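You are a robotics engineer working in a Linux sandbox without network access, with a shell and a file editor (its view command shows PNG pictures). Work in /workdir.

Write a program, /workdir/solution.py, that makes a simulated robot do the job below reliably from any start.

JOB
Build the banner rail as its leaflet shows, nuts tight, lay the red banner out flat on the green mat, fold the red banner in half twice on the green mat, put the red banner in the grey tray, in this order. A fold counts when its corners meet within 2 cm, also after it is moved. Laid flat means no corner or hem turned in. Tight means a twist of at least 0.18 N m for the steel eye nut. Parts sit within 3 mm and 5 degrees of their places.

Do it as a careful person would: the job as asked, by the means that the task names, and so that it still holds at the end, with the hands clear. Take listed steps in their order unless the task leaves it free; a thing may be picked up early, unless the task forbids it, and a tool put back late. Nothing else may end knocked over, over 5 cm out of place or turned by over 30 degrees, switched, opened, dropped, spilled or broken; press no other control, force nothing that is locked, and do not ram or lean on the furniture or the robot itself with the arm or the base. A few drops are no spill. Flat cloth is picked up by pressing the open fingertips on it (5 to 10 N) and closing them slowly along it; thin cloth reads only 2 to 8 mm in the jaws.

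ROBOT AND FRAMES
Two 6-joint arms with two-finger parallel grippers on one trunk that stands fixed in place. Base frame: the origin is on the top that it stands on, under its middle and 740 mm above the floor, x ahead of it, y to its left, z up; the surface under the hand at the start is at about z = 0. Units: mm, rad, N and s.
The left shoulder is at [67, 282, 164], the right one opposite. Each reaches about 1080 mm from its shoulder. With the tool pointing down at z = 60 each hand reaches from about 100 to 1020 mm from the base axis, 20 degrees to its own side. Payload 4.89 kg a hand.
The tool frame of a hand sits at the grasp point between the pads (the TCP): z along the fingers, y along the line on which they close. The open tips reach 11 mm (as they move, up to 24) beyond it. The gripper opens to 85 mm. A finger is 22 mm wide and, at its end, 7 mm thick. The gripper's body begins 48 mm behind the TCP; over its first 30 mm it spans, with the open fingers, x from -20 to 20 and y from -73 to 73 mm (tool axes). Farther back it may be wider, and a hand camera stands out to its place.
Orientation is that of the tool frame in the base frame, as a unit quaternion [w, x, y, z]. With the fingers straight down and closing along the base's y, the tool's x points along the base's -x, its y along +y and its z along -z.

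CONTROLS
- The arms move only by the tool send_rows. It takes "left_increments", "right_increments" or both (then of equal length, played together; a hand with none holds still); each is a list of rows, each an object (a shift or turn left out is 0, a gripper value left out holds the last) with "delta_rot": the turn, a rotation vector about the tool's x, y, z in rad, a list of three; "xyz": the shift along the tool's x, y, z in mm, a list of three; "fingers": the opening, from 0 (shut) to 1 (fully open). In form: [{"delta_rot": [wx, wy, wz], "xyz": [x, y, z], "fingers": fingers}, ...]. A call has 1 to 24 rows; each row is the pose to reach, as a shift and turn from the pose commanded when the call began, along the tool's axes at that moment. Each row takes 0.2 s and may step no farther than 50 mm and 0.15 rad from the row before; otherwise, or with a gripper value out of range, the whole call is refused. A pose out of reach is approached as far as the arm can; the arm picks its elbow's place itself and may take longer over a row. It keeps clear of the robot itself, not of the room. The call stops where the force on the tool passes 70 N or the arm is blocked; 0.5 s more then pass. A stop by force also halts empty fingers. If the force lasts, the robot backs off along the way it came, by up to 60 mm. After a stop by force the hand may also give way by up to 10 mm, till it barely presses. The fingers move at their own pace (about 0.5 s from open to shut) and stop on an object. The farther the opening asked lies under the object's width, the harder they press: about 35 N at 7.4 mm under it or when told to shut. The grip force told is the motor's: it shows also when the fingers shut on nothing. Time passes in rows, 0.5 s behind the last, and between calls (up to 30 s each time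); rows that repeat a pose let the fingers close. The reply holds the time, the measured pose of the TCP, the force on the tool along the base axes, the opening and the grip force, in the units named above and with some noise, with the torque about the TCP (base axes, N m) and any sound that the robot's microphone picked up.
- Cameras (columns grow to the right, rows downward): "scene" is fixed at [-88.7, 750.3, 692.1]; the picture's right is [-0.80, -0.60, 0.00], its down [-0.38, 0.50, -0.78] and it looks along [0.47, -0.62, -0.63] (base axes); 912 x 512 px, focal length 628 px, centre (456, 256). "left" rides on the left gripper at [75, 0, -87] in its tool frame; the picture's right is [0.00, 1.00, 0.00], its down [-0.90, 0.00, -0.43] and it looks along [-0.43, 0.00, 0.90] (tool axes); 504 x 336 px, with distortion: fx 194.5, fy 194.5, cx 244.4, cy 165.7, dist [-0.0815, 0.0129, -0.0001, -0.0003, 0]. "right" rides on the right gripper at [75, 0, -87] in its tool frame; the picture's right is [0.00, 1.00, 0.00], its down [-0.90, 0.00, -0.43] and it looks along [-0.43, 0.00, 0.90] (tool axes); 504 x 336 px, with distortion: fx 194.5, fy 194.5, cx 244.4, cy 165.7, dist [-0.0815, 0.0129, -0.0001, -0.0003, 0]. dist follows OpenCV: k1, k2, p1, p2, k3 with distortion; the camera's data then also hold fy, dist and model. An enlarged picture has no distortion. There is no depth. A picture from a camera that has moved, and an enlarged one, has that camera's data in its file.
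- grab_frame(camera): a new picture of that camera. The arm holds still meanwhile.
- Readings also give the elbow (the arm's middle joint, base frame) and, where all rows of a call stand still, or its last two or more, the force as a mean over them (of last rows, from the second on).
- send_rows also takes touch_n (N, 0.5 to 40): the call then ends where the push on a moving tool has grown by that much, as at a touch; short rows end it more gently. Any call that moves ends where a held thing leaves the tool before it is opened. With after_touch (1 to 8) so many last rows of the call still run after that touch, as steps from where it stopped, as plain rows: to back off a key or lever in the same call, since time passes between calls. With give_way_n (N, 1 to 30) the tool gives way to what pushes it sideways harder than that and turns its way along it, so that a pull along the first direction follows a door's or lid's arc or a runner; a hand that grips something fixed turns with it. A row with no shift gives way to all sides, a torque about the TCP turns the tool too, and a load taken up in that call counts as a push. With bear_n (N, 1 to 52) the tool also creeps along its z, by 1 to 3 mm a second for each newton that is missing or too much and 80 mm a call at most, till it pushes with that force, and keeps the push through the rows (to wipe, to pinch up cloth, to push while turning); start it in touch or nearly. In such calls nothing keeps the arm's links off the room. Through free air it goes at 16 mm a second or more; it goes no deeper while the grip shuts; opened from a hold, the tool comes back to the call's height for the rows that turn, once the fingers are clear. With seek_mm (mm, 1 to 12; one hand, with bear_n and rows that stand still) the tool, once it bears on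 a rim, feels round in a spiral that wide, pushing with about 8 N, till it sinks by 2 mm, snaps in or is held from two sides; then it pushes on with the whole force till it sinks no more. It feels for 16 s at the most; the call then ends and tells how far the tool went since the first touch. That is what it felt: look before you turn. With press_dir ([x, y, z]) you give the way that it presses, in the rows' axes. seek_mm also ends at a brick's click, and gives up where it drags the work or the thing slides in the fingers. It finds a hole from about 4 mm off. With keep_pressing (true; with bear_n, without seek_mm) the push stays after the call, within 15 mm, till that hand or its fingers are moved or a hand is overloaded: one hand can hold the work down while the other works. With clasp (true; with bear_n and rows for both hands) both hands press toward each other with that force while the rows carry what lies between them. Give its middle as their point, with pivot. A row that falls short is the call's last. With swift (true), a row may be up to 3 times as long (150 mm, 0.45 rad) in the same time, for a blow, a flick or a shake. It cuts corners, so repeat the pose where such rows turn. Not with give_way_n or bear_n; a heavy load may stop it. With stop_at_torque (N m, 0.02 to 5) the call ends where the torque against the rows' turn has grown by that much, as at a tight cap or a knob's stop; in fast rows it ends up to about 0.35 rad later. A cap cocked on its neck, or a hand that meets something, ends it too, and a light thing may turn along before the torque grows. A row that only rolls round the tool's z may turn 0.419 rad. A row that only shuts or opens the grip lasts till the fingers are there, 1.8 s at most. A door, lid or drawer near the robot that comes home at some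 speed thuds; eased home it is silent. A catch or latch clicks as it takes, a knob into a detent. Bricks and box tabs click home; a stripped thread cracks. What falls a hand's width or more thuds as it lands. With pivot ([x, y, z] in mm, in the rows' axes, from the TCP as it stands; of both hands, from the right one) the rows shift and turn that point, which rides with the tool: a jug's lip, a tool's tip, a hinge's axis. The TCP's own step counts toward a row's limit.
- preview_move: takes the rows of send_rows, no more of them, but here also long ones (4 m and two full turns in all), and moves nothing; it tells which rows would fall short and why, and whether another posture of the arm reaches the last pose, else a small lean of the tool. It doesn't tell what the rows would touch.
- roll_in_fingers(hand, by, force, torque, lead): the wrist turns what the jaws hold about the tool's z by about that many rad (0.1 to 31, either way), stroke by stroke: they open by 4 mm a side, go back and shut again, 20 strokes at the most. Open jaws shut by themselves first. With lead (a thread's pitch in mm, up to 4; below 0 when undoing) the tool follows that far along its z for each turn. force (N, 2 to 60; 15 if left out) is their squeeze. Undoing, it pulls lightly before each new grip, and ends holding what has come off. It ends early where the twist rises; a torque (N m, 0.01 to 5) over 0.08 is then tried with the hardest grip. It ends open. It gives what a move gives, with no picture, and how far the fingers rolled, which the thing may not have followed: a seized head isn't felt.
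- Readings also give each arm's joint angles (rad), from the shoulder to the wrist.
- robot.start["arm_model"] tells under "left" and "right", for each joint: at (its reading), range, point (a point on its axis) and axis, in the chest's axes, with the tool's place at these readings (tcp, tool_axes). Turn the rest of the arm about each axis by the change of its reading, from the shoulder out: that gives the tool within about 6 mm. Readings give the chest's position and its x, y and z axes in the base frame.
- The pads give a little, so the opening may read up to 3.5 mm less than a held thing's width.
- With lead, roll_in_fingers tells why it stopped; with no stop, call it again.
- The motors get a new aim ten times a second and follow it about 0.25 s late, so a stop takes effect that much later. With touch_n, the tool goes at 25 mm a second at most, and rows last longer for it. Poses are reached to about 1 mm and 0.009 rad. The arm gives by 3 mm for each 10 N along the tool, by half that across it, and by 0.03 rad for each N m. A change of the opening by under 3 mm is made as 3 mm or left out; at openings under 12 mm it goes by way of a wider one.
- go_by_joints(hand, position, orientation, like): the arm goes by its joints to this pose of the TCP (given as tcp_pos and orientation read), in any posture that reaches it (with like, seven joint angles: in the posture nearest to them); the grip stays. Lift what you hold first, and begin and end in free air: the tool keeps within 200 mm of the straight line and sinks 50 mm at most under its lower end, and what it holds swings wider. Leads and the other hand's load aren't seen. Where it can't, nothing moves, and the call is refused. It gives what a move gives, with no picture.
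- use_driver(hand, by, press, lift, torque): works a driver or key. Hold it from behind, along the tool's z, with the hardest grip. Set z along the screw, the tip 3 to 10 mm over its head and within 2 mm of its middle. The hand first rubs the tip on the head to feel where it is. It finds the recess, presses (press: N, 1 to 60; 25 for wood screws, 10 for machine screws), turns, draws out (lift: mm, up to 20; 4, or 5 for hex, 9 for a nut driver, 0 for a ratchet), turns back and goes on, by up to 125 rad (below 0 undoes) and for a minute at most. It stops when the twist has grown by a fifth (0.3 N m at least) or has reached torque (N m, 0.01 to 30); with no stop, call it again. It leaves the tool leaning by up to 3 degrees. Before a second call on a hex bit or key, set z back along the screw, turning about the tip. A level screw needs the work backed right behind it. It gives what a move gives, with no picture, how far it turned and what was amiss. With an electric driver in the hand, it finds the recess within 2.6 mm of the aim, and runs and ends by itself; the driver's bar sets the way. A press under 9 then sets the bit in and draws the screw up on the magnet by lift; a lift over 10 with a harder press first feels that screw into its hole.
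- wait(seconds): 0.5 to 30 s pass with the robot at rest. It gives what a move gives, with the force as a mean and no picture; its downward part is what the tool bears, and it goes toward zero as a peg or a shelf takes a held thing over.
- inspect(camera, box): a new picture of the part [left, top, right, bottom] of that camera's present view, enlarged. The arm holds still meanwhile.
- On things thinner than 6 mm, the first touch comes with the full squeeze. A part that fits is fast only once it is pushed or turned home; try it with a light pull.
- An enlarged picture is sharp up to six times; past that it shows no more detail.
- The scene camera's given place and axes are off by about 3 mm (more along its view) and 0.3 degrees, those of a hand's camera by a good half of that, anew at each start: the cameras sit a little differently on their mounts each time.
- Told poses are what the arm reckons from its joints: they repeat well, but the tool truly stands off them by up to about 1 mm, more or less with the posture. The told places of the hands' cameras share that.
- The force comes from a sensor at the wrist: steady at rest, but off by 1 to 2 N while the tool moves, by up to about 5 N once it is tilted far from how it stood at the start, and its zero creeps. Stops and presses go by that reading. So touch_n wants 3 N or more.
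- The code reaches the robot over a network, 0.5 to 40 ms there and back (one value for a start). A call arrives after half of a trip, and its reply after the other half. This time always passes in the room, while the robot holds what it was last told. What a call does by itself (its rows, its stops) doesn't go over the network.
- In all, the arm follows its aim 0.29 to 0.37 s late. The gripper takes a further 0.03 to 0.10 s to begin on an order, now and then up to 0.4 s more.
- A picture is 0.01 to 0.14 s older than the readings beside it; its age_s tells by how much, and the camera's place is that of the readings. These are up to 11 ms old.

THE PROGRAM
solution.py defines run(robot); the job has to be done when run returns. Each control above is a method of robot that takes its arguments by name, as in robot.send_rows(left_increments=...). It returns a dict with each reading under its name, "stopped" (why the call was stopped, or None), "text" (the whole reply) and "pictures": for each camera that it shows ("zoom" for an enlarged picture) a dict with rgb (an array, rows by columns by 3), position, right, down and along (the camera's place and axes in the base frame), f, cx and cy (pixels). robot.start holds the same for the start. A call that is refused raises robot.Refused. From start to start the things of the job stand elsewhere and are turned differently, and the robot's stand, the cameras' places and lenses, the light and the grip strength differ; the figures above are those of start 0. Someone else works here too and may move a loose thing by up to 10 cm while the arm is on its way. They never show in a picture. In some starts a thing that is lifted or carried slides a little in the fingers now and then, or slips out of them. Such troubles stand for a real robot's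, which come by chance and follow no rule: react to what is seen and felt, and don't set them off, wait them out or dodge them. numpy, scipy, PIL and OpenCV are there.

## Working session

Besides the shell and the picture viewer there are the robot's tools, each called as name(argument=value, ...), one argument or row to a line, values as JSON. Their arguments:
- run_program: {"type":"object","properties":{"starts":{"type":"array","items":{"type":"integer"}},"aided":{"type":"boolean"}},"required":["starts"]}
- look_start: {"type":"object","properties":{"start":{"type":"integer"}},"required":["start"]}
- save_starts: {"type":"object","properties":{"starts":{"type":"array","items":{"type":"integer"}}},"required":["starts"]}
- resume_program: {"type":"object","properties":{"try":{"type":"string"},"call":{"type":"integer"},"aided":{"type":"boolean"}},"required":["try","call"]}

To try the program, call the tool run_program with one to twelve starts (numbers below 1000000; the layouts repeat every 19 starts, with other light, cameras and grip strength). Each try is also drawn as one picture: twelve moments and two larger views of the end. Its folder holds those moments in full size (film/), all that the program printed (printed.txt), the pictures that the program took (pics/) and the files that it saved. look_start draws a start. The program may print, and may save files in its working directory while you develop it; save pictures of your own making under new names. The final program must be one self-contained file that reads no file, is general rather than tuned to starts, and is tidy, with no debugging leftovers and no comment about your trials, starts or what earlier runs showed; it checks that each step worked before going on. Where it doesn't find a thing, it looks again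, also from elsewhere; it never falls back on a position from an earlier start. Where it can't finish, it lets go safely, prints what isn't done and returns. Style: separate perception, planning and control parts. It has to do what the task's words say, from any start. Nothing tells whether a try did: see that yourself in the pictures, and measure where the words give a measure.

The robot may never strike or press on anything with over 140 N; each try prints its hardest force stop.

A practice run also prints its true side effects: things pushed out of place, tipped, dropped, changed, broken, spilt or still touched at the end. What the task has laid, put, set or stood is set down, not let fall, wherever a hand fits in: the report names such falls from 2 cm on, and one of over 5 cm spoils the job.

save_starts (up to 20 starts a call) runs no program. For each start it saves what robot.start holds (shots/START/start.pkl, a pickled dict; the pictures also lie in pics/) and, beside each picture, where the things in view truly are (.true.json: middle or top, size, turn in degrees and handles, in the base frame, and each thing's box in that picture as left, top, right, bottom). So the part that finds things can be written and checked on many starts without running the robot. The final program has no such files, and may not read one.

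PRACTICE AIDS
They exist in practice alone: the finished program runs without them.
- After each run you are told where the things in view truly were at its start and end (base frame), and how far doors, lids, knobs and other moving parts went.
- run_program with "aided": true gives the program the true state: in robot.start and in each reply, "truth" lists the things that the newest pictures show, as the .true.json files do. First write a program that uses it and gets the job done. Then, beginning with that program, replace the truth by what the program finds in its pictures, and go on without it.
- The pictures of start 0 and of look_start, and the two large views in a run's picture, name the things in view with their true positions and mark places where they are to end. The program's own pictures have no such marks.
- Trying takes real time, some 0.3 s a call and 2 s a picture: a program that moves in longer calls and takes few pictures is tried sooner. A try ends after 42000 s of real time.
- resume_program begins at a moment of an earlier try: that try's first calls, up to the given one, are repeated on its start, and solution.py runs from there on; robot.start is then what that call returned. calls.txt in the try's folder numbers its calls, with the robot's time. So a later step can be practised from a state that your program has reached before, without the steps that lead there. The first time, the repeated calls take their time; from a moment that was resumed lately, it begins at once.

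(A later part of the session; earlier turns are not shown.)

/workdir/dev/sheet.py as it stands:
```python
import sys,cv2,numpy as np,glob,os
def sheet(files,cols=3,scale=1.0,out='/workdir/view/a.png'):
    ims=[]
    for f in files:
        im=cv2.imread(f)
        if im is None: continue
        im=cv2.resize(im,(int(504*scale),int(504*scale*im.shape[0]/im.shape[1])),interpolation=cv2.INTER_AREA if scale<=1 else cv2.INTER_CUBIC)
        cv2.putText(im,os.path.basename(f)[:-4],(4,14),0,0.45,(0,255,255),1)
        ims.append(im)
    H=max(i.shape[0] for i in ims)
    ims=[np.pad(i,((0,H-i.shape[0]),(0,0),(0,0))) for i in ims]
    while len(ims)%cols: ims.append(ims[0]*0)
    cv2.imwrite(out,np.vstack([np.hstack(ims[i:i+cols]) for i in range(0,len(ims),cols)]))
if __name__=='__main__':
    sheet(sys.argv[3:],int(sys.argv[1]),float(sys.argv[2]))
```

View /workdir/view/a.png

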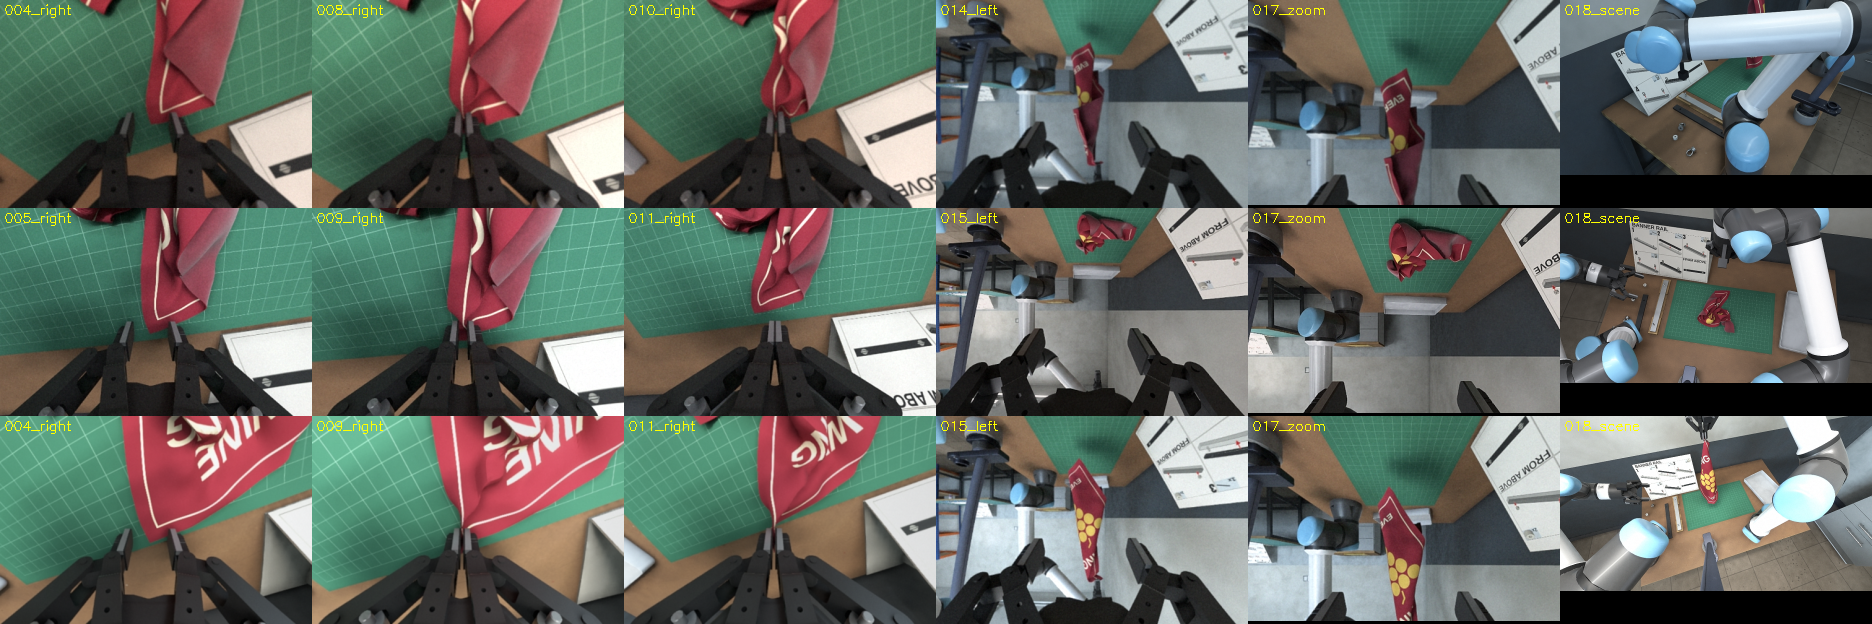

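run_program(
  starts=[0,1,2,4,14,18],
  aided=true,
)

```text
start 0: the program ran to its end; ended at 9 s after 8 calls; force stops 0; side effects: none; picture: runs/005_start0/film.png
truly, at the start (base frame, mm): black clamp strip middle [348.0, 297.0, 5.0], turned 1.0 degrees; white nylon spacer middle [368.0, 423.0, 5.0], turned 15.0 degrees; steel eye nut middle [274.0, 437.0, 8.0], turned 161.0 degrees; steel eye nut middle [389.0, 364.0, 8.0], turned 29.0 degrees; red banner middle [347.0, -36.0, 23.0], its own corners [[218.0, -102.0, 4.0], [331.0, -54.0, 4.0], [498.0, -105.0, 4.0], [369.0, 24.0, 39.0]], 24% lying open; green mat top [372.0, -100.0, 3.0], turned -90.0 degrees; grey tray top [327.0, -535.0, 4.0], turned -103.0 degrees; banner rail leaflet middle [644.0, 200.0, 133.0], turned -90.0 degrees; banner rail middle [372.0, 235.0, 29.0], turned 0.0 degrees
truly, at the end (base frame, mm): black clamp strip middle [348.0, 297.0, 5.0], turned 1.0 degrees; white nylon spacer middle [368.0, 423.0, 5.0], turned 15.0 degrees; steel eye nut middle [274.0, 437.0, 8.0], turned 161.0 degrees; steel eye nut middle [389.0, 364.0, 8.0], turned 29.0 degrees; red banner middle [348.0, -38.0, 23.0], its own corners [[218.0, -102.0, 4.0], [331.0, -54.0, 4.0], [496.0, -113.0, 4.0], [374.0, 23.0, 34.0]], 24% lying open; green mat top [372.0, -100.0, 3.0], turned -90.0 degrees; grey tray top [327.0, -535.0, 4.0], turned -103.0 degrees; banner rail leaflet middle [644.0, 200.0, 133.0], turned -90.0 degrees; banner rail middle [372.0, 235.0, 29.0], turned 0.0 degrees
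.0, 23.0], 'corners': [[218.0, -102.0, 4.0], [498.0, -105.0, 4.0], [498.0, -25.0, 15.0], [326.0, 53.0, 6.0]], 'top_z': 63.0, 'own_corners': [[218.0, -102.0, 4.0], [331.0, -54.0, 4.0], [498.0, -105.0, 4.0], [369.0, 24.0, 39.0]], 'lies_open': 0.24}, {'name': 'green mat', 'top': [372.0, -100.0, 3.0], 'size': [560.0, 340.0], 'yaw': -90.0}, {'name': 'grey tray', 'top': [327.0, -535.0, 4.0], 'size': [214.0, 314.0], 'yaw': -103.0}, {'name': 'banner rail leaflet', 'centre': [644.0, 200.0, 133.0], 'size': [420.0, 193.0, 265.0], 'yaw': -90.0, 'tilt': 0, 'foot_top_z': [0.0, 265.0]}, {'name': 'banner rail', 'centre': [372.0, 235.0, 29.0], 'size': [300.0, 30.0, 45.0], 'yaw': 0.0, 'tilt': 0, 'foot_top_z': [6.0, 51.0]}], 'pictures': {}}
{'stopped': None, 'text': 'every row is in reach', 'every row is in reach': '', 'truth': [{'name': 'black clamp strip', 'centre': [348.0, 297.0, 5.0], 'size': [300.0, 28.0, 9.0], 'yaw': 1.0, 'tilt': 0, 'foot_top_z': [0.0, 9.0]}, {'name': 'white nylon spacer', 'centre': [368.0, 423.0, 5.0], 'size': [18.0, 17.0, 10.0], 'yaw': 15.0, 'tilt': 0, 'foot_top_z': [0.0, 10.0]}, {'name': 'steel eye nut', 'centre': [274.0, 437.0, 8.0], 'size': [31.0, 22.0, 40.0], 'yaw': 161.0, 'tilt': 107, 'foot_top_z': [-10.0, 25.0]}, {'name': 'steel eye nut', 'centre': [389.0, 364.0, 8.0], 'size': [31.0, 22.0, 40.0], 'yaw': 29.0, 'tilt': 107, 'foot_top_z': [-10.0, 25.0]}, {'name': 'red banner', 'centre': [347.0, -36.0, 23.0], 'corners': [[218.0, -102.0, 4.0], [498.0, -105.0, 4.0], [498.0, -25.0, 15.0], [326.0, 53.0, 6.0]], 'top_z': 63.0, 'own_corners': [[218.0, -102.0, 4.0], [331.0, -54.0, 4.0], [498.0, -105.0, 4.0], [369.0, 24.0, 39.0]], 'lies_open': 0.24}, {'name': 'green mat', 'top': [372.0, -100.0, 3.0], 'size': [560.0, 340.0], 'yaw': -90.0}, {'name': 'grey tray', 'top': [327.0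, -535.0, 4.0], 'size': [214.0, 314.0], 'yaw': -103.0}, {'name': 'banner rail leaflet', 'centre': [644.0, 200.0, 133.0], 'size': [420.0, 193.0, 265.0], 'yaw': -90.0, 'tilt': 0, 'foot_top_z': [0.0, 265.0]}, {'name': 'banner rail', 'centre': [372.0, 235.0, 29.0], 'size': [300.0, 30.0, 45.0], 'yaw': 0.0, 'tilt': 0, 'foot_top_z': [6.0, 51.0]}], 'pictures': {}}
touch 4.7 r [473.7, -94.4, 27.0] F [-0.1, -0.2, 2.3] w 38.0 g 0.1 stopped in row 1 (right hand): the force on the tool changed by as muc
pinch 7.8 r [474.6, -94.3, 29.4] F [0.7, -1.7, 9.7] w 8.4 g 30.5 
up 9.1 r [468.1, -91.7, 109.1] F [-0.3, -0.1, 0.0] w 0.0 g 24.9 stopped in row 3 (right hand): the held thing left the tool; the comma

start 1: the program ran to its end; ended at 36 s after 20 calls; force stops 0; side effects: none; picture: runs/005_start1/film.png
truly, at the start (base frame, mm): black clamp strip middle [274.0, 326.0, 5.0], turned 2.0 degrees; white nylon spacer middle [481.0, 351.0, 5.0], turned 51.0 degrees; white nylon spacer middle [385.0, 391.0, 5.0], turned -67.0 degrees; steel eye nut middle [267.0, 393.0, 8.0], turned -107.0 degrees; red banner middle [366.0, -69.0, 24.0], its own corners [[283.0, -182.0, 4.0], [388.0, -138.0, 4.0], [530.0, -93.0, 4.0], [363.0, -4.0, 37.0]], 23% lying open; green mat top [372.0, -100.0, 3.0], turned -90.0 degrees; grey tray top [387.0, -535.0, 4.0], turned -96.0 degrees; banner rail leaflet middle [648.0, 215.0, 133.0], turned -91.0 degrees
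truly, at the end (base frame, mm): black clamp strip middle [274.0, 326.0, 5.0], turned 2.0 degrees; white nylon spacer middle [481.0, 351.0, 5.0], turned 51.0 degrees; white nylon spacer middle [385.0, 391.0, 5.0], turned -67.0 degrees; steel eye nut middle [201.0, 441.0, 8.0], turned -91.0 degrees; steel eye nut middle [267.0, 393.0, 8.0], turned -107.0 degrees; red banner middle [437.0, -119.0, 10.0], its own corners [[436.0, 139.0, 9.0], [307.0, -35.0, 9.0], [509.0, -340.0, 4.0], [308.0, -220.0, 4.0]], 46% lying open; green mat top [372.0, -100.0, 3.0], turned -90.0 degrees; grey tray top [387.0, -535.0, 4.0], turned -96.0 degrees; banner rail middle [372.0, 235.0, 29.0], turned 0.0 degrees; banner rail leaflet middle [648.0, 215.0, 133.0], turned -91.0 degrees
aw': -107.0, 'tilt': 107, 'foot_top_z': [-10.0, 25.0]}, {'name': 'red banner', 'centre': [366.0, -69.0, 24.0], 'corners': [[309.0, 8.0, 6.0], [283.0, -182.0, 4.0], [530.0, -93.0, 4.0], [507.0, -28.0, 6.0]], 'top_z': 63.0, 'own_corners': [[283.0, -182.0, 4.0], [388.0, -138.0, 4.0], [530.0, -93.0, 4.0], [363.0, -4.0, 37.0]], 'lies_open': 0.23}, {'name': 'green mat', 'top': [372.0, -100.0, 3.0], 'size': [560.0, 340.0], 'yaw': -90.0}, {'name': 'grey tray', 'top': [387.0, -535.0, 4.0], 'size': [214.0, 314.0], 'yaw': -96.0}, {'name': 'banner rail leaflet', 'centre': [648.0, 215.0, 133.0], 'size': [420.0, 193.0, 265.0], 'yaw': -91.0, 'tilt': 0, 'foot_top_z': [0.0, 265.0]}], 'pictures': {}}
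touch 6.7 r [503.9, -89.5, 27.3] F [-0.9, -0.3, 2.0] w 38.3 g 0.0 stopped in row 1 (right hand): the force on the tool changed by as muc
pinch 9.3 r [505.5, -88.4, 30.4] F [3.0, 1.4, 10.8] w 7.6 g 31.7 
up 12.4 r [373.3, -51.7, 516.7] F [-0.6, -0.7, -0.3] w 2.3 g 12.3 
trail 15.5 r [369.2, -379.7, 230.4] F [0.0, -0.2, 0.5] w 2.3 g 12.3 
{'name': 'red banner', 'centre': [313.0, -287.0, 57.0], 'corners': [[244.0, -131.0, 17.0], [303.0, -364.0, 123.0], [396.0, -381.0, 199.0], [316.0, -90.0, 4.0]], 'top_z': 221.0, 'own_corners': [[316.0, -90.0, 4.0], [365.0, -277.0, 33.0], [396.0, -381.0, 199.0], [359.0, -259.0, 26.0]], 'lies_open': 0.28}
touch 19.0 l [321.2, -116.3, 26.8] F [0.0, 0.2, 2.3] w 38.3 g 0.5 stopped in row 1 (left hand): the force on the tool changed by as much
pinch 26.3 l [322.2, -117.1, 30.2] F [0.6, 0.5, 10.9] w 7.9 g 19.8 
diag 29.0 l [300.0, 99.5, 266.5] F [0.0, -1.5, 0.1] w 2.0 g 36.5 
diag 29.0 r [299.5, -299.5, 270.0] F [0.4, 0.9, 0.5] w 2.3 g 12.9 
{'name': 'red banner', 'centre': [301.0, -134.0, 190.0], 'corners': [[288.0, 117.0, 244.0], [299.0, -333.0, 251.0], [312.0, -329.0, 245.0], [299.0, 110.0, 236.0]], 'top_z': 260.0, 'own_corners': [[288.0, 117.0, 244.0], [295.0, -36.0, 55.0], [307.0, -275.0, 239.0], [327.0, -230.0, 41.0]], 'lies_open': 0.17}
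diag 29.9 l [300.4, 111.6, 270.5] F [-0.1, -2.8, -0.1] w 2.0 g 37.0 
diag 29.9 r [300.6, -312.4, 269.8] F [0.3, 3.0, 0.3] w 2.9 g 12.8 
laid 32.4 l [479.6, 112.2, 40.6] F [-0.5, -2.9, 0.1] w 2.0 g 36.6 
{'name': 'red banner', 'centre': [437.0, -119.0, 10.0], 'corners': [[436.0, 139.0, 9.0], [308.0, -220.0, 4.0], [509.0, -340.0, 4.0], [451.0, 131.0, 9.0]], 'top_z': 38.0, 'own_corners': [[436.0, 139.0, 9.0], [307.0, -35.0, 9.0], [509.0, -340.0, 4.0], [308.0, -220.0, 4.0]], 'lies_open': 0.46}
real 269.93435549736023

start 2: the program ran to its end; ended at 12 s after 8 calls; force stops 0; side effects: none; picture: runs/005_start2/film.png
truly, at the start (base frame, mm): black clamp strip middle [368.0, 299.0, 5.0], turned -2.0 degrees; white nylon spacer middle [593.0, 460.0, 5.0], turned 127.0 degrees; white nylon spacer middle [242.0, 399.0, 5.0], turned -10.0 degrees; steel eye nut middle [485.0, 400.0, 8.0], turned 90.0 degrees; steel eye nut middle [328.0, 450.0, 8.0], turned 117.0 degrees; red banner middle [361.0, -112.0, 27.0], its own corners [[287.0, -202.0, 4.0], [369.0, -169.0, 4.0], [480.0, -174.0, 7.0], [373.0, -75.0, 52.0]], 21% lying open; green mat top [372.0, -100.0, 3.0], turned -90.0 degrees; grey tray top [452.0, -519.0, 4.0], turned -91.0 degrees; banner rail leaflet middle [644.0, 200.0, 133.0], turned -90.0 degrees; banner rail middle [372.0, 235.0, 29.0], turned 0.0 degrees
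truly, at the end (base frame, mm): black clamp strip middle [368.0, 299.0, 5.0], turned -2.0 degrees; white nylon spacer middle [593.0, 460.0, 5.0], turned 127.0 degrees; white nylon spacer middle [242.0, 399.0, 5.0], turned -10.0 degrees; steel eye nut middle [485.0, 400.0, 8.0], turned 90.0 degrees; steel eye nut middle [328.0, 450.0, 8.0], turned 117.0 degrees; red banner middle [360.0, -114.0, 26.0], its own corners [[287.0, -202.0, 4.0], [369.0, -169.0, 4.0], [467.0, -193.0, 6.0], [379.0, -72.0, 51.0]], 21% lying open; green mat top [372.0, -100.0, 3.0], turned -90.0 degrees; grey tray top [452.0, -519.0, 4.0], turned -91.0 degrees; banner rail middle [372.0, 235.0, 29.0], turned 0.0 degrees; banner rail leaflet middle [644.0, 200.0, 133.0], turned -90.0 degrees
.0], [335.0, -19.0, 22.0]], 'top_z': 69.0, 'own_corners': [[287.0, -202.0, 4.0], [369.0, -169.0, 4.0], [480.0, -174.0, 7.0], [373.0, -75.0, 52.0]], 'lies_open': 0.21}, {'name': 'green mat', 'top': [372.0, -100.0, 3.0], 'size': [560.0, 340.0], 'yaw': -90.0}, {'name': 'grey tray', 'top': [452.0, -519.0, 4.0], 'size': [214.0, 314.0], 'yaw': -91.0}, {'name': 'banner rail leaflet', 'centre': [644.0, 200.0, 133.0], 'size': [420.0, 193.0, 265.0], 'yaw': -90.0, 'tilt': 0, 'foot_top_z': [0.0, 265.0]}, {'name': 'banner rail', 'centre': [372.0, 235.0, 29.0], 'size': [300.0, 30.0, 45.0], 'yaw': 0.0, 'tilt': 0, 'foot_top_z': [6.0, 51.0]}], 'pictures': {}}
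{'stopped': None, 'text': 'every row is in reach', 'every row is in reach': '', 'truth': [{'name': 'black clamp strip', 'centre': [368.0, 299.0, 5.0], 'size': [300.0, 28.0, 9.0], 'yaw': -2.0, 'tilt': 0, 'foot_top_z': [0.0, 9.0]}, {'name': 'white nylon spacer', 'centre': [593.0, 460.0, 5.0], 'size': [18.0, 17.0, 10.0], 'yaw': 127.0, 'tilt': 0, 'foot_top_z': [0.0, 10.0]}, {'name': 'white nylon spacer', 'centre': [242.0, 399.0, 5.0], 'size': [18.0, 17.0, 10.0], 'yaw': -10.0, 'tilt': 0, 'foot_top_z': [0.0, 10.0]}, {'name': 'steel eye nut', 'centre': [485.0, 400.0, 8.0], 'size': [31.0, 22.0, 40.0], 'yaw': 90.0, 'tilt': 107, 'foot_top_z': [-10.0, 25.0]}, {'name': 'steel eye nut', 'centre': [328.0, 450.0, 8.0], 'size': [31.0, 22.0, 40.0], 'yaw': 117.0, 'tilt': 107, 'foot_top_z': [-10.0, 25.0]}, {'name': 'red banner', 'centre': [361.0, -112.0, 27.0], 'corners': [[251.0, -169.0, 4.0], [480.0, -174.0, 7.0], [487.0, -111.0, 4.0], [335.0, -19.0, 22.0]], 'top_z': 69.0, 'own_corners': [[287.0, -202.0, 4.0], [369.0, -169.0, 4.0], [480.0, -174.0, 7.0], [373.0, -75.0, 52.0]], 'lies_open': 0.21}, {'name': 'green mat', 'top': [372.0, -100.0, 3.0], 'size': [560.0, 340.0], 'yaw': -90.0}, {'name': 'grey tray', 'top': [452.0, -519.0, 4.0], 'size': [214.0, 314.0], 'yaw': -91.0}, {'name': 'banner rail leaflet', 'centre': [644.0, 200.0, 133.0], 'size': [420.0, 193.0, 265.0], 'yaw': -90.0, 'tilt': 0, 'foot_top_z': [0.0, 265.0]}, {'name': 'banner rail', 'centre': [372.0, 235.0, 29.0], 'size': [300.0, 30.0, 45.0], 'yaw': 0.0, 'tilt': 0, 'foot_top_z': [6.0, 51.0]}], 'pictures': {}}
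touch 5.6 r [457.3, -161.4, 28.9] F [-0.7, 0.0, 1.9] w 38.5 g 0.1 stopped in row 1 (right hand): the force on the tool changed by as muc
pinch 8.9 r [457.9, -161.1, 29.6] F [-1.1, 0.8, 7.3] w 0.0 g 34.0 
up 12.0 r [371.6, -48.3, 517.0] F [-0.3, 0.3, -0.7] w 0.0 g 33.9

start 4: the program ran to its end; ended at 30 s after 20 calls; force stops 0; side effects: none; picture: runs/005_start4/film.png
truly, at the start (base frame, mm): black clamp strip middle [284.0, 264.0, 5.0], turned 1.0 degrees; white nylon spacer middle [377.0, 425.0, 5.0], turned -130.0 degrees; steel eye nut middle [263.0, 392.0, 8.0], turned 166.0 degrees; steel eye nut middle [450.0, 377.0, 8.0], turned 155.0 degrees; red banner middle [323.0, -114.0, 22.0], its own corners [[215.0, -198.0, 4.0], [311.0, -188.0, 4.0], [486.0, -181.0, 4.0], [342.0, -17.0, 4.0]], 33% lying open; green mat top [322.0, -150.0, 3.0], turned -90.0 degrees; grey tray top [346.0, -604.0, 4.0], turned -77.0 degrees; banner rail leaflet middle [600.0, 178.0, 133.0], turned -91.0 degrees; banner rail middle [322.0, 185.0, 29.0], turned 0.0 degrees
truly, at the end (base frame, mm): black clamp strip middle [284.0, 264.0, 5.0], turned 1.0 degrees; white nylon spacer middle [188.0, 314.0, 5.0], turned 52.0 degrees; white nylon spacer middle [377.0, 425.0, 5.0], turned -130.0 degrees; steel eye nut middle [263.0, 392.0, 8.0], turned 166.0 degrees; steel eye nut middle [450.0, 377.0, 8.0], turned 155.0 degrees; red banner middle [431.0, -163.0, 9.0], its own corners [[491.0, 79.0, 29.0], [283.0, -66.0, 4.0], [508.0, -337.0, 1.0], [287.0, -223.0, 7.0]], 55% lying open; green mat top [322.0, -150.0, 3.0], turned -90.0 degrees; grey tray top [346.0, -604.0, 4.0], turned -77.0 degrees; banner rail middle [322.0, 185.0, 29.0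], turned 0.0 degrees; banner rail leaflet middle [600.0, 178.0, 133.0], turned -91.0 degrees
 [210.0, -196.0, 20.0], [486.0, -181.0, 4.0], [443.0, -14.0, 10.0]], 'top_z': 76.0, 'own_corners': [[215.0, -198.0, 4.0], [311.0, -188.0, 4.0], [486.0, -181.0, 4.0], [342.0, -17.0, 4.0]], 'lies_open': 0.33}, {'name': 'green mat', 'top': [322.0, -150.0, 3.0], 'size': [560.0, 340.0], 'yaw': -90.0}, {'name': 'grey tray', 'top': [346.0, -604.0, 4.0], 'size': [214.0, 314.0], 'yaw': -77.0}, {'name': 'banner rail leaflet', 'centre': [600.0, 178.0, 133.0], 'size': [420.0, 193.0, 265.0], 'yaw': -91.0, 'tilt': 0, 'foot_top_z': [0.0, 265.0]}, {'name': 'banner rail', 'centre': [322.0, 185.0, 29.0], 'size': [300.0, 30.0, 45.0], 'yaw': 0.0, 'tilt': 0, 'foot_top_z': [6.0, 51.0]}], 'pictures': {}}
touch 6.0 r [461.0, -171.4, 27.2] F [-0.4, -0.1, 2.2] w 38.1 g 0.1 stopped in row 1 (right hand): the force on the tool changed by as muc
pinch 8.8 r [462.0, -170.9, 28.5] F [-1.5, 0.7, 8.0] w 2.4 g 25.7 
up 12.0 r [371.3, -49.7, 517.7] F [-0.2, -0.4, -0.3] w 2.4 g 25.7 
trail 15.2 r [371.3, -381.1, 230.4] F [-0.5, 0.0, 0.4] w 2.4 g 25.6 
{'name': 'red banner', 'centre': [318.0, -276.0, 55.0], 'corners': [[253.0, -113.0, 4.0], [338.0, -393.0, 186.0], [398.0, -382.0, 216.0], [283.0, -72.0, 4.0]], 'top_z': 219.0, 'own_corners': [[283.0, -72.0, 4.0], [374.0, -291.0, 5.0], [398.0, -382.0, 216.0], [308.0, -290.0, 14.0]], 'lies_open': 0.26}
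touch 18.6 l [290.5, -97.9, 27.5] F [0.0, -0.2, 1.9] w 37.5 g 0.6 stopped in row 1 (left hand): the force on the tool changed by as much
pinch 20.9 l [290.8, -97.9, 28.7] F [-1.2, -0.9, 7.6] w 3.2 g 28.3 
diag 23.5 l [298.4, 100.4, 268.1] F [0.3, -1.2, 0.1] w 3.2 g 27.8 
diag 23.5 r [299.8, -299.2, 269.9] F [0.1, 0.9, -0.2] w 2.4 g 25.5 
{'name': 'red banner', 'centre': [285.0, -111.0, 198.0], 'corners': [[299.0, 126.0, 256.0], [283.0, -322.0, 244.0], [300.0, -326.0, 258.0], [299.0, 126.0, 256.0]], 'top_z': 273.0, 'own_corners': [[299.0, 126.0, 256.0], [290.0, -30.0, 49.0], [300.0, -273.0, 255.0], [266.0, -184.0, 52.0]], 'lies_open': 0.12}
diag 24.3 l [300.1, 111.4, 269.9] F [0.1, -3.6, -0.1] w 3.2 g 28.4 
diag 24.3 r [300.3, -312.5, 270.2] F [-0.4, 3.8, -0.5] w 2.4 g 25.5 
laid 26.7 l [480.7, 114.3, 40.6] F [0.1, -3.4, 0.5] w 3.2 g 28.2 
{'name': 'red banner', 'centre': [431.0, -163.0, 9.0], 'corners': [[283.0, -66.0, 4.0], [358.0, -299.0, 4.0], [501.0, -353.0, 3.0], [491.0, 79.0, 29.0]], 'top_z': 37.0, 'own_corners': [[491.0, 79.0, 29.0], [283.0, -66.0, 4.0], [508.0, -337.0, 1.0], [287.0, -223.0, 7.0]], 'lies_open': 0.55}
real 206.05126237869263

start 14: the program ran to its end; ended at 35 s after 20 calls; force stops 0; side effects: none; picture: runs/005_start14/film.png
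truly, at the start (base frame, mm): black clamp strip middle [323.0, 244.0, 5.0], turned -1.0 degrees; white nylon spacer middle [51.0, 286.0, 5.0], turned 14.0 degrees; white nylon spacer middle [378.0, 402.0, 5.0], turned -44.0 degrees; steel eye nut middle [282.0, 403.0, 8.0], turned 101.0 degrees; steel eye nut middle [423.0, 355.0, 8.0], turned 171.0 degrees; red banner middle [326.0, -177.0, 23.0], its own corners [[211.0, -254.0, 4.0], [317.0, -257.0, 4.0], [479.0, -253.0, 4.0], [343.0, -102.0, 4.0]], 31% lying open; green mat top [322.0, -150.0, 3.0], turned -90.0 degrees; grey tray top [358.0, -594.0, 4.0], turned -96.0 degrees; banner rail leaflet middle [594.0, 150.0, 133.0], turned -90.0 degrees; banner rail middle [322.0, 185.0, 29.0], turned 0.0 degrees
truly, at the end (base frame, mm): black clamp strip middle [323.0, 244.0, 5.0], turned -1.0 degrees; white nylon spacer middle [51.0, 286.0, 5.0], turned 14.0 degrees; white nylon spacer middle [378.0, 402.0, 5.0], turned -44.0 degrees; steel eye nut middle [282.0, 403.0, 8.0], turned 101.0 degrees; steel eye nut middle [423.0, 355.0, 8.0], turned 171.0 degrees; red banner middle [438.0, -133.0, 8.0], its own corners [[489.0, 121.0, 14.0], [287.0, -53.0, 9.0], [515.0, -347.0, 1.0], [325.0, -209.0, 4.0]], 55% lying open; green mat top [322.0, -150.0, 3.0], turned -90.0 degrees; grey tray top [358.0, -594.0, 4.0], turned -96.0 degrees; banner rail middle [322.0, 185.0, 29.0], turned 0.0 degrees; banner rail leaflet middle [596.0, 150.0, 133.0], turned -90.0 degrees
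], [479.0, -253.0, 4.0], [445.0, -86.0, 4.0], [326.0, -54.0, 13.0]], 'top_z': 69.0, 'own_corners': [[211.0, -254.0, 4.0], [317.0, -257.0, 4.0], [479.0, -253.0, 4.0], [343.0, -102.0, 4.0]], 'lies_open': 0.31}, {'name': 'green mat', 'top': [322.0, -150.0, 3.0], 'size': [560.0, 340.0], 'yaw': -90.0}, {'name': 'grey tray', 'top': [358.0, -594.0, 4.0], 'size': [214.0, 314.0], 'yaw': -96.0}, {'name': 'banner rail leaflet', 'centre': [594.0, 150.0, 133.0], 'size': [420.0, 193.0, 265.0], 'yaw': -90.0, 'tilt': 0, 'foot_top_z': [0.0, 265.0]}, {'name': 'banner rail', 'centre': [322.0, 185.0, 29.0], 'size': [300.0, 30.0, 45.0], 'yaw': 0.0, 'tilt': 0, 'foot_top_z': [6.0, 51.0]}], 'pictures': {}}
touch 4.6 r [455.6, -241.7, 27.6] F [0.1, 0.0, 2.0] w 38.4 g 0.0 stopped in row 1 (right hand): the force on the tool changed by as muc
pinch 11.9 r [456.0, -241.1, 28.7] F [0.3, 2.0, 8.0] w 2.4 g 28.3 
up 15.0 r [370.3, -50.2, 517.0] F [0.0, -0.3, -0.2] w 2.4 g 28.1 
trail 18.1 r [373.2, -380.3, 230.3] F [0.1, 0.3, 0.0] w 2.4 g 28.0 
{'name': 'red banner', 'centre': [336.0, -252.0, 59.0], 'corners': [[330.0, -66.0, 15.0], [337.0, -388.0, 184.0], [400.0, -380.0, 206.0], [355.0, -45.0, 24.0]], 'top_z': 219.0, 'own_corners': [[354.0, -48.0, 41.0], [244.0, -240.0, 4.0], [400.0, -380.0, 206.0], [395.0, -297.0, 4.0]], 'lies_open': 0.28}
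touch 21.7 l [356.4, -74.8, 28.1] F [-0.8, 0.1, 3.1] w 38.4 g 0.1 stopped in row 1 (left hand): the force on the tool changed by as much
pinch 24.8 l [355.9, -75.4, 29.2] F [-1.7, 1.8, 8.5] w 2.0 g 20.6 
diag 28.2 l [299.3, 100.5, 266.7] F [-0.3, -1.5, 0.4] w 2.0 g 33.6 
diag 28.2 r [300.1, -299.5, 270.5] F [0.6, 1.6, -0.3] w 2.4 g 27.8 
{'name': 'red banner', 'centre': [299.0, -122.0, 185.0], 'corners': [[289.0, 120.0, 234.0], [295.0, -331.0, 244.0], [306.0, -329.0, 236.0], [300.0, 116.0, 241.0]], 'top_z': 259.0, 'own_corners': [[300.0, 116.0, 248.0], [292.0, -46.0, 35.0], [301.0, -273.0, 245.0], [327.0, -202.0, 41.0]], 'lies_open': 0.13}
diag 29.1 l [300.5, 111.8, 270.6] F [-0.1, -3.9, -0.7] w 2.0 g 33.5 
diag 29.1 r [299.8, -312.3, 269.7] F [0.4, 4.1, 0.1] w 2.4 g 28.8 
laid 31.6 l [479.4, 113.4, 40.1] F [-0.7, -3.6, 1.7] w 2.0 g 33.7 
{'name': 'red banner', 'centre': [438.0, -133.0, 8.0], 'corners': [[287.0, -53.0, 9.0], [315.0, -223.0, 4.0], [515.0, -347.0, 1.0], [489.0, 121.0, 14.0]], 'top_z': 43.0, 'own_corners': [[489.0, 121.0, 14.0], [287.0, -53.0, 9.0], [515.0, -347.0, 1.0], [325.0, -209.0, 4.0]], 'lies_open': 0.55}
real 261.01617097854614

start 18: the program ran to its end; ended at 36 s after 20 calls; force stops 0; side effects: none; picture: runs/005_start18/film.png
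truly, at the start (base frame, mm): black clamp strip middle [372.0, 307.0, 5.0], turned 0.0 degrees; white nylon spacer middle [449.0, 355.0, 5.0], turned -151.0 degrees; steel eye nut middle [250.0, 361.0, 8.0], turned -32.0 degrees; steel eye nut middle [279.0, 450.0, 8.0], turned 72.0 degrees; red banner middle [447.0, -120.0, 23.0], its own corners [[352.0, -218.0, 4.0], [455.0, -201.0, 4.0], [529.0, -165.0, 4.0], [427.0, 11.0, 4.0]], 28% lying open; green mat top [372.0, -100.0, 3.0], turned -90.0 degrees; grey tray top [329.0, -503.0, 4.0], turned -95.0 degrees; banner rail leaflet middle [644.0, 200.0, 133.0], turned -90.0 degrees; banner rail middle [372.0, 235.0, 29.0], turned 0.0 degrees
truly, at the end (base frame, mm): black clamp strip middle [372.0, 307.0, 5.0], turned 0.0 degrees; white nylon spacer middle [174.0, 217.0, 5.0], turned -116.0 degrees; white nylon spacer middle [449.0, 355.0, 5.0], turned -151.0 degrees; steel eye nut middle [250.0, 361.0, 8.0], turned -32.0 degrees; steel eye nut middle [279.0, 450.0, 8.0], turned 72.0 degrees; red banner middle [267.0, 183.0, 18.0], its own corners [[213.0, 324.0, 13.0], [162.0, 335.0, 1.0], [355.0, 76.0, 4.0], [424.0, 83.0, 14.0]], 40% lying open; green mat top [372.0, -100.0, 3.0], turned -90.0 degrees; grey tray top [329.0, -503.0, 4.0], turned -95.0 degrees; banner rail middle [372.0, 235.0, 29.0], turned 0.0 degrees; banner rail leaflet middle [644.0, 200.0, 133.0], turned -90.0 degrees
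, 'top_z': 67.0, 'own_corners': [[352.0, -218.0, 4.0], [455.0, -201.0, 4.0], [529.0, -165.0, 4.0], [427.0, 11.0, 4.0]], 'lies_open': 0.28}, {'name': 'green mat', 'top': [372.0, -100.0, 3.0], 'size': [560.0, 340.0], 'yaw': -90.0}, {'name': 'grey tray', 'top': [329.0, -503.0, 4.0], 'size': [214.0, 314.0], 'yaw': -95.0}, {'name': 'banner rail leaflet', 'centre': [644.0, 200.0, 133.0], 'size': [420.0, 193.0, 265.0], 'yaw': -90.0, 'tilt': 0, 'foot_top_z': [0.0, 265.0]}, {'name': 'banner rail', 'centre': [372.0, 235.0, 29.0], 'size': [300.0, 30.0, 45.0], 'yaw': 0.0, 'tilt': 0, 'foot_top_z': [6.0, 51.0]}], 'pictures': {}}
touch 6.1 r [369.2, -199.7, 29.9] F [-0.1, -0.2, 4.1] w 36.7 g 0.4 stopped in row 1 (right hand): the force on the tool changed by as muc
pinch 9.1 r [369.9, -200.3, 31.6] F [0.1, 0.7, 9.1] w 10.9 g 18.0 
up 12.1 r [369.5, -47.6, 515.5] F [-0.3, 0.5, -0.7] w 4.4 g 5.1 
trail 16.1 r [369.8, -378.8, 229.4] F [-0.4, 0.1, -0.3] w 4.4 g 4.9 
{'name': 'red banner', 'centre': [419.0, -346.0, 84.0], 'corners': [[326.0, -365.0, 209.0], [461.0, -397.0, 61.0], [499.0, -227.0, 17.0], [371.0, -244.0, 18.0]], 'top_z': 225.0, 'own_corners': [[326.0, -365.0, 209.0], [362.0, -351.0, 57.0], [435.0, -218.0, 4.0], [419.0, -230.0, 6.0]], 'lies_open': 0.19}
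touch 19.4 l [425.8, -242.6, 27.8] F [-0.6, 0.1, 2.4] w 38.1 g 0.1 stopped in row 1 (left hand): the force on the tool changed by as much
pinch 27.1 l [426.4, -243.0, 29.3] F [0.8, -1.0, 6.7] w 8.2 g 2.0 
diag 31.0 l [299.6, 99.4, 268.3] F [-0.3, -7.3, 0.1] w 2.7 g 14.2 
diag 31.0 r [299.8, -298.1, 269.9] F [-0.3, 6.9, 0.1] w 2.0 g 19.3 
{'name': 'red banner', 'centre': [296.0, -66.0, 165.0], 'corners': [[299.0, -295.0, 238.0], [299.0, -295.0, 238.0], [349.0, 137.0, 160.0], [288.0, 116.0, 250.0]], 'top_z': 267.0, 'own_corners': [[300.0, -288.0, 267.0], [307.0, -247.0, 4.0], [349.0, 137.0, 160.0], [300.0, 87.0, 248.0]], 'lies_open': 0.19}
diag 31.9 l [299.9, 108.1, 270.1] F [1.0, -24.5, -0.5] w 3.1 g 15.1 
diag 31.9 r [299.9, -308.1, 270.4] F [-0.7, 23.9, 0.6] w 2.0 g 20.0 
laid 33.4 l [336.9, 119.3, 178.4] F [-0.4, -0.6, -0.1] w 2.7 g 14.5 stopped in row 5 (right hand): the held thing left the tool; the comma
{'name': 'red banner', 'centre': [267.0, 183.0, 18.0], 'corners': [[156.0, 280.0, 25.0], [326.0, 36.0, 7.0], [447.0, 119.0, 5.0], [162.0, 335.0, 1.0]], 'top_z': 72.0, 'own_corners': [[213.0, 324.0, 13.0], [162.0, 335.0, 1.0], [355.0, 76.0, 4.0], [424.0, 83.0, 14.0]], 'lies_open': 0.4}
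real 352.35067319869995
```

```bash
cd /workdir; sed -n '1,2p;21,22p;41,42p' /tmp/cpu.log; ls runs/005_start0; python3 dev/sheet.py 5 0.75 $(for d in $(ls -d runs/005*); do ls $d/pics/*.png | grep -v 000_; done)
```

```text
cpu  1435 0 631 225277 51 0 14 86 0 0
0.00 0.00 0.00 2/131 1345
cpu  1779 0 814 244556 70 0 25 270 0 0
0.04 0.02 0.00 1/144 1453
cpu  1836 0 868 264408 70 0 28 319 0 0
0.07 0.04 0.00 2/142 1483
001_pile.pkl
calls.txt
film
film.png
pics
printed.txt
solution.py
```

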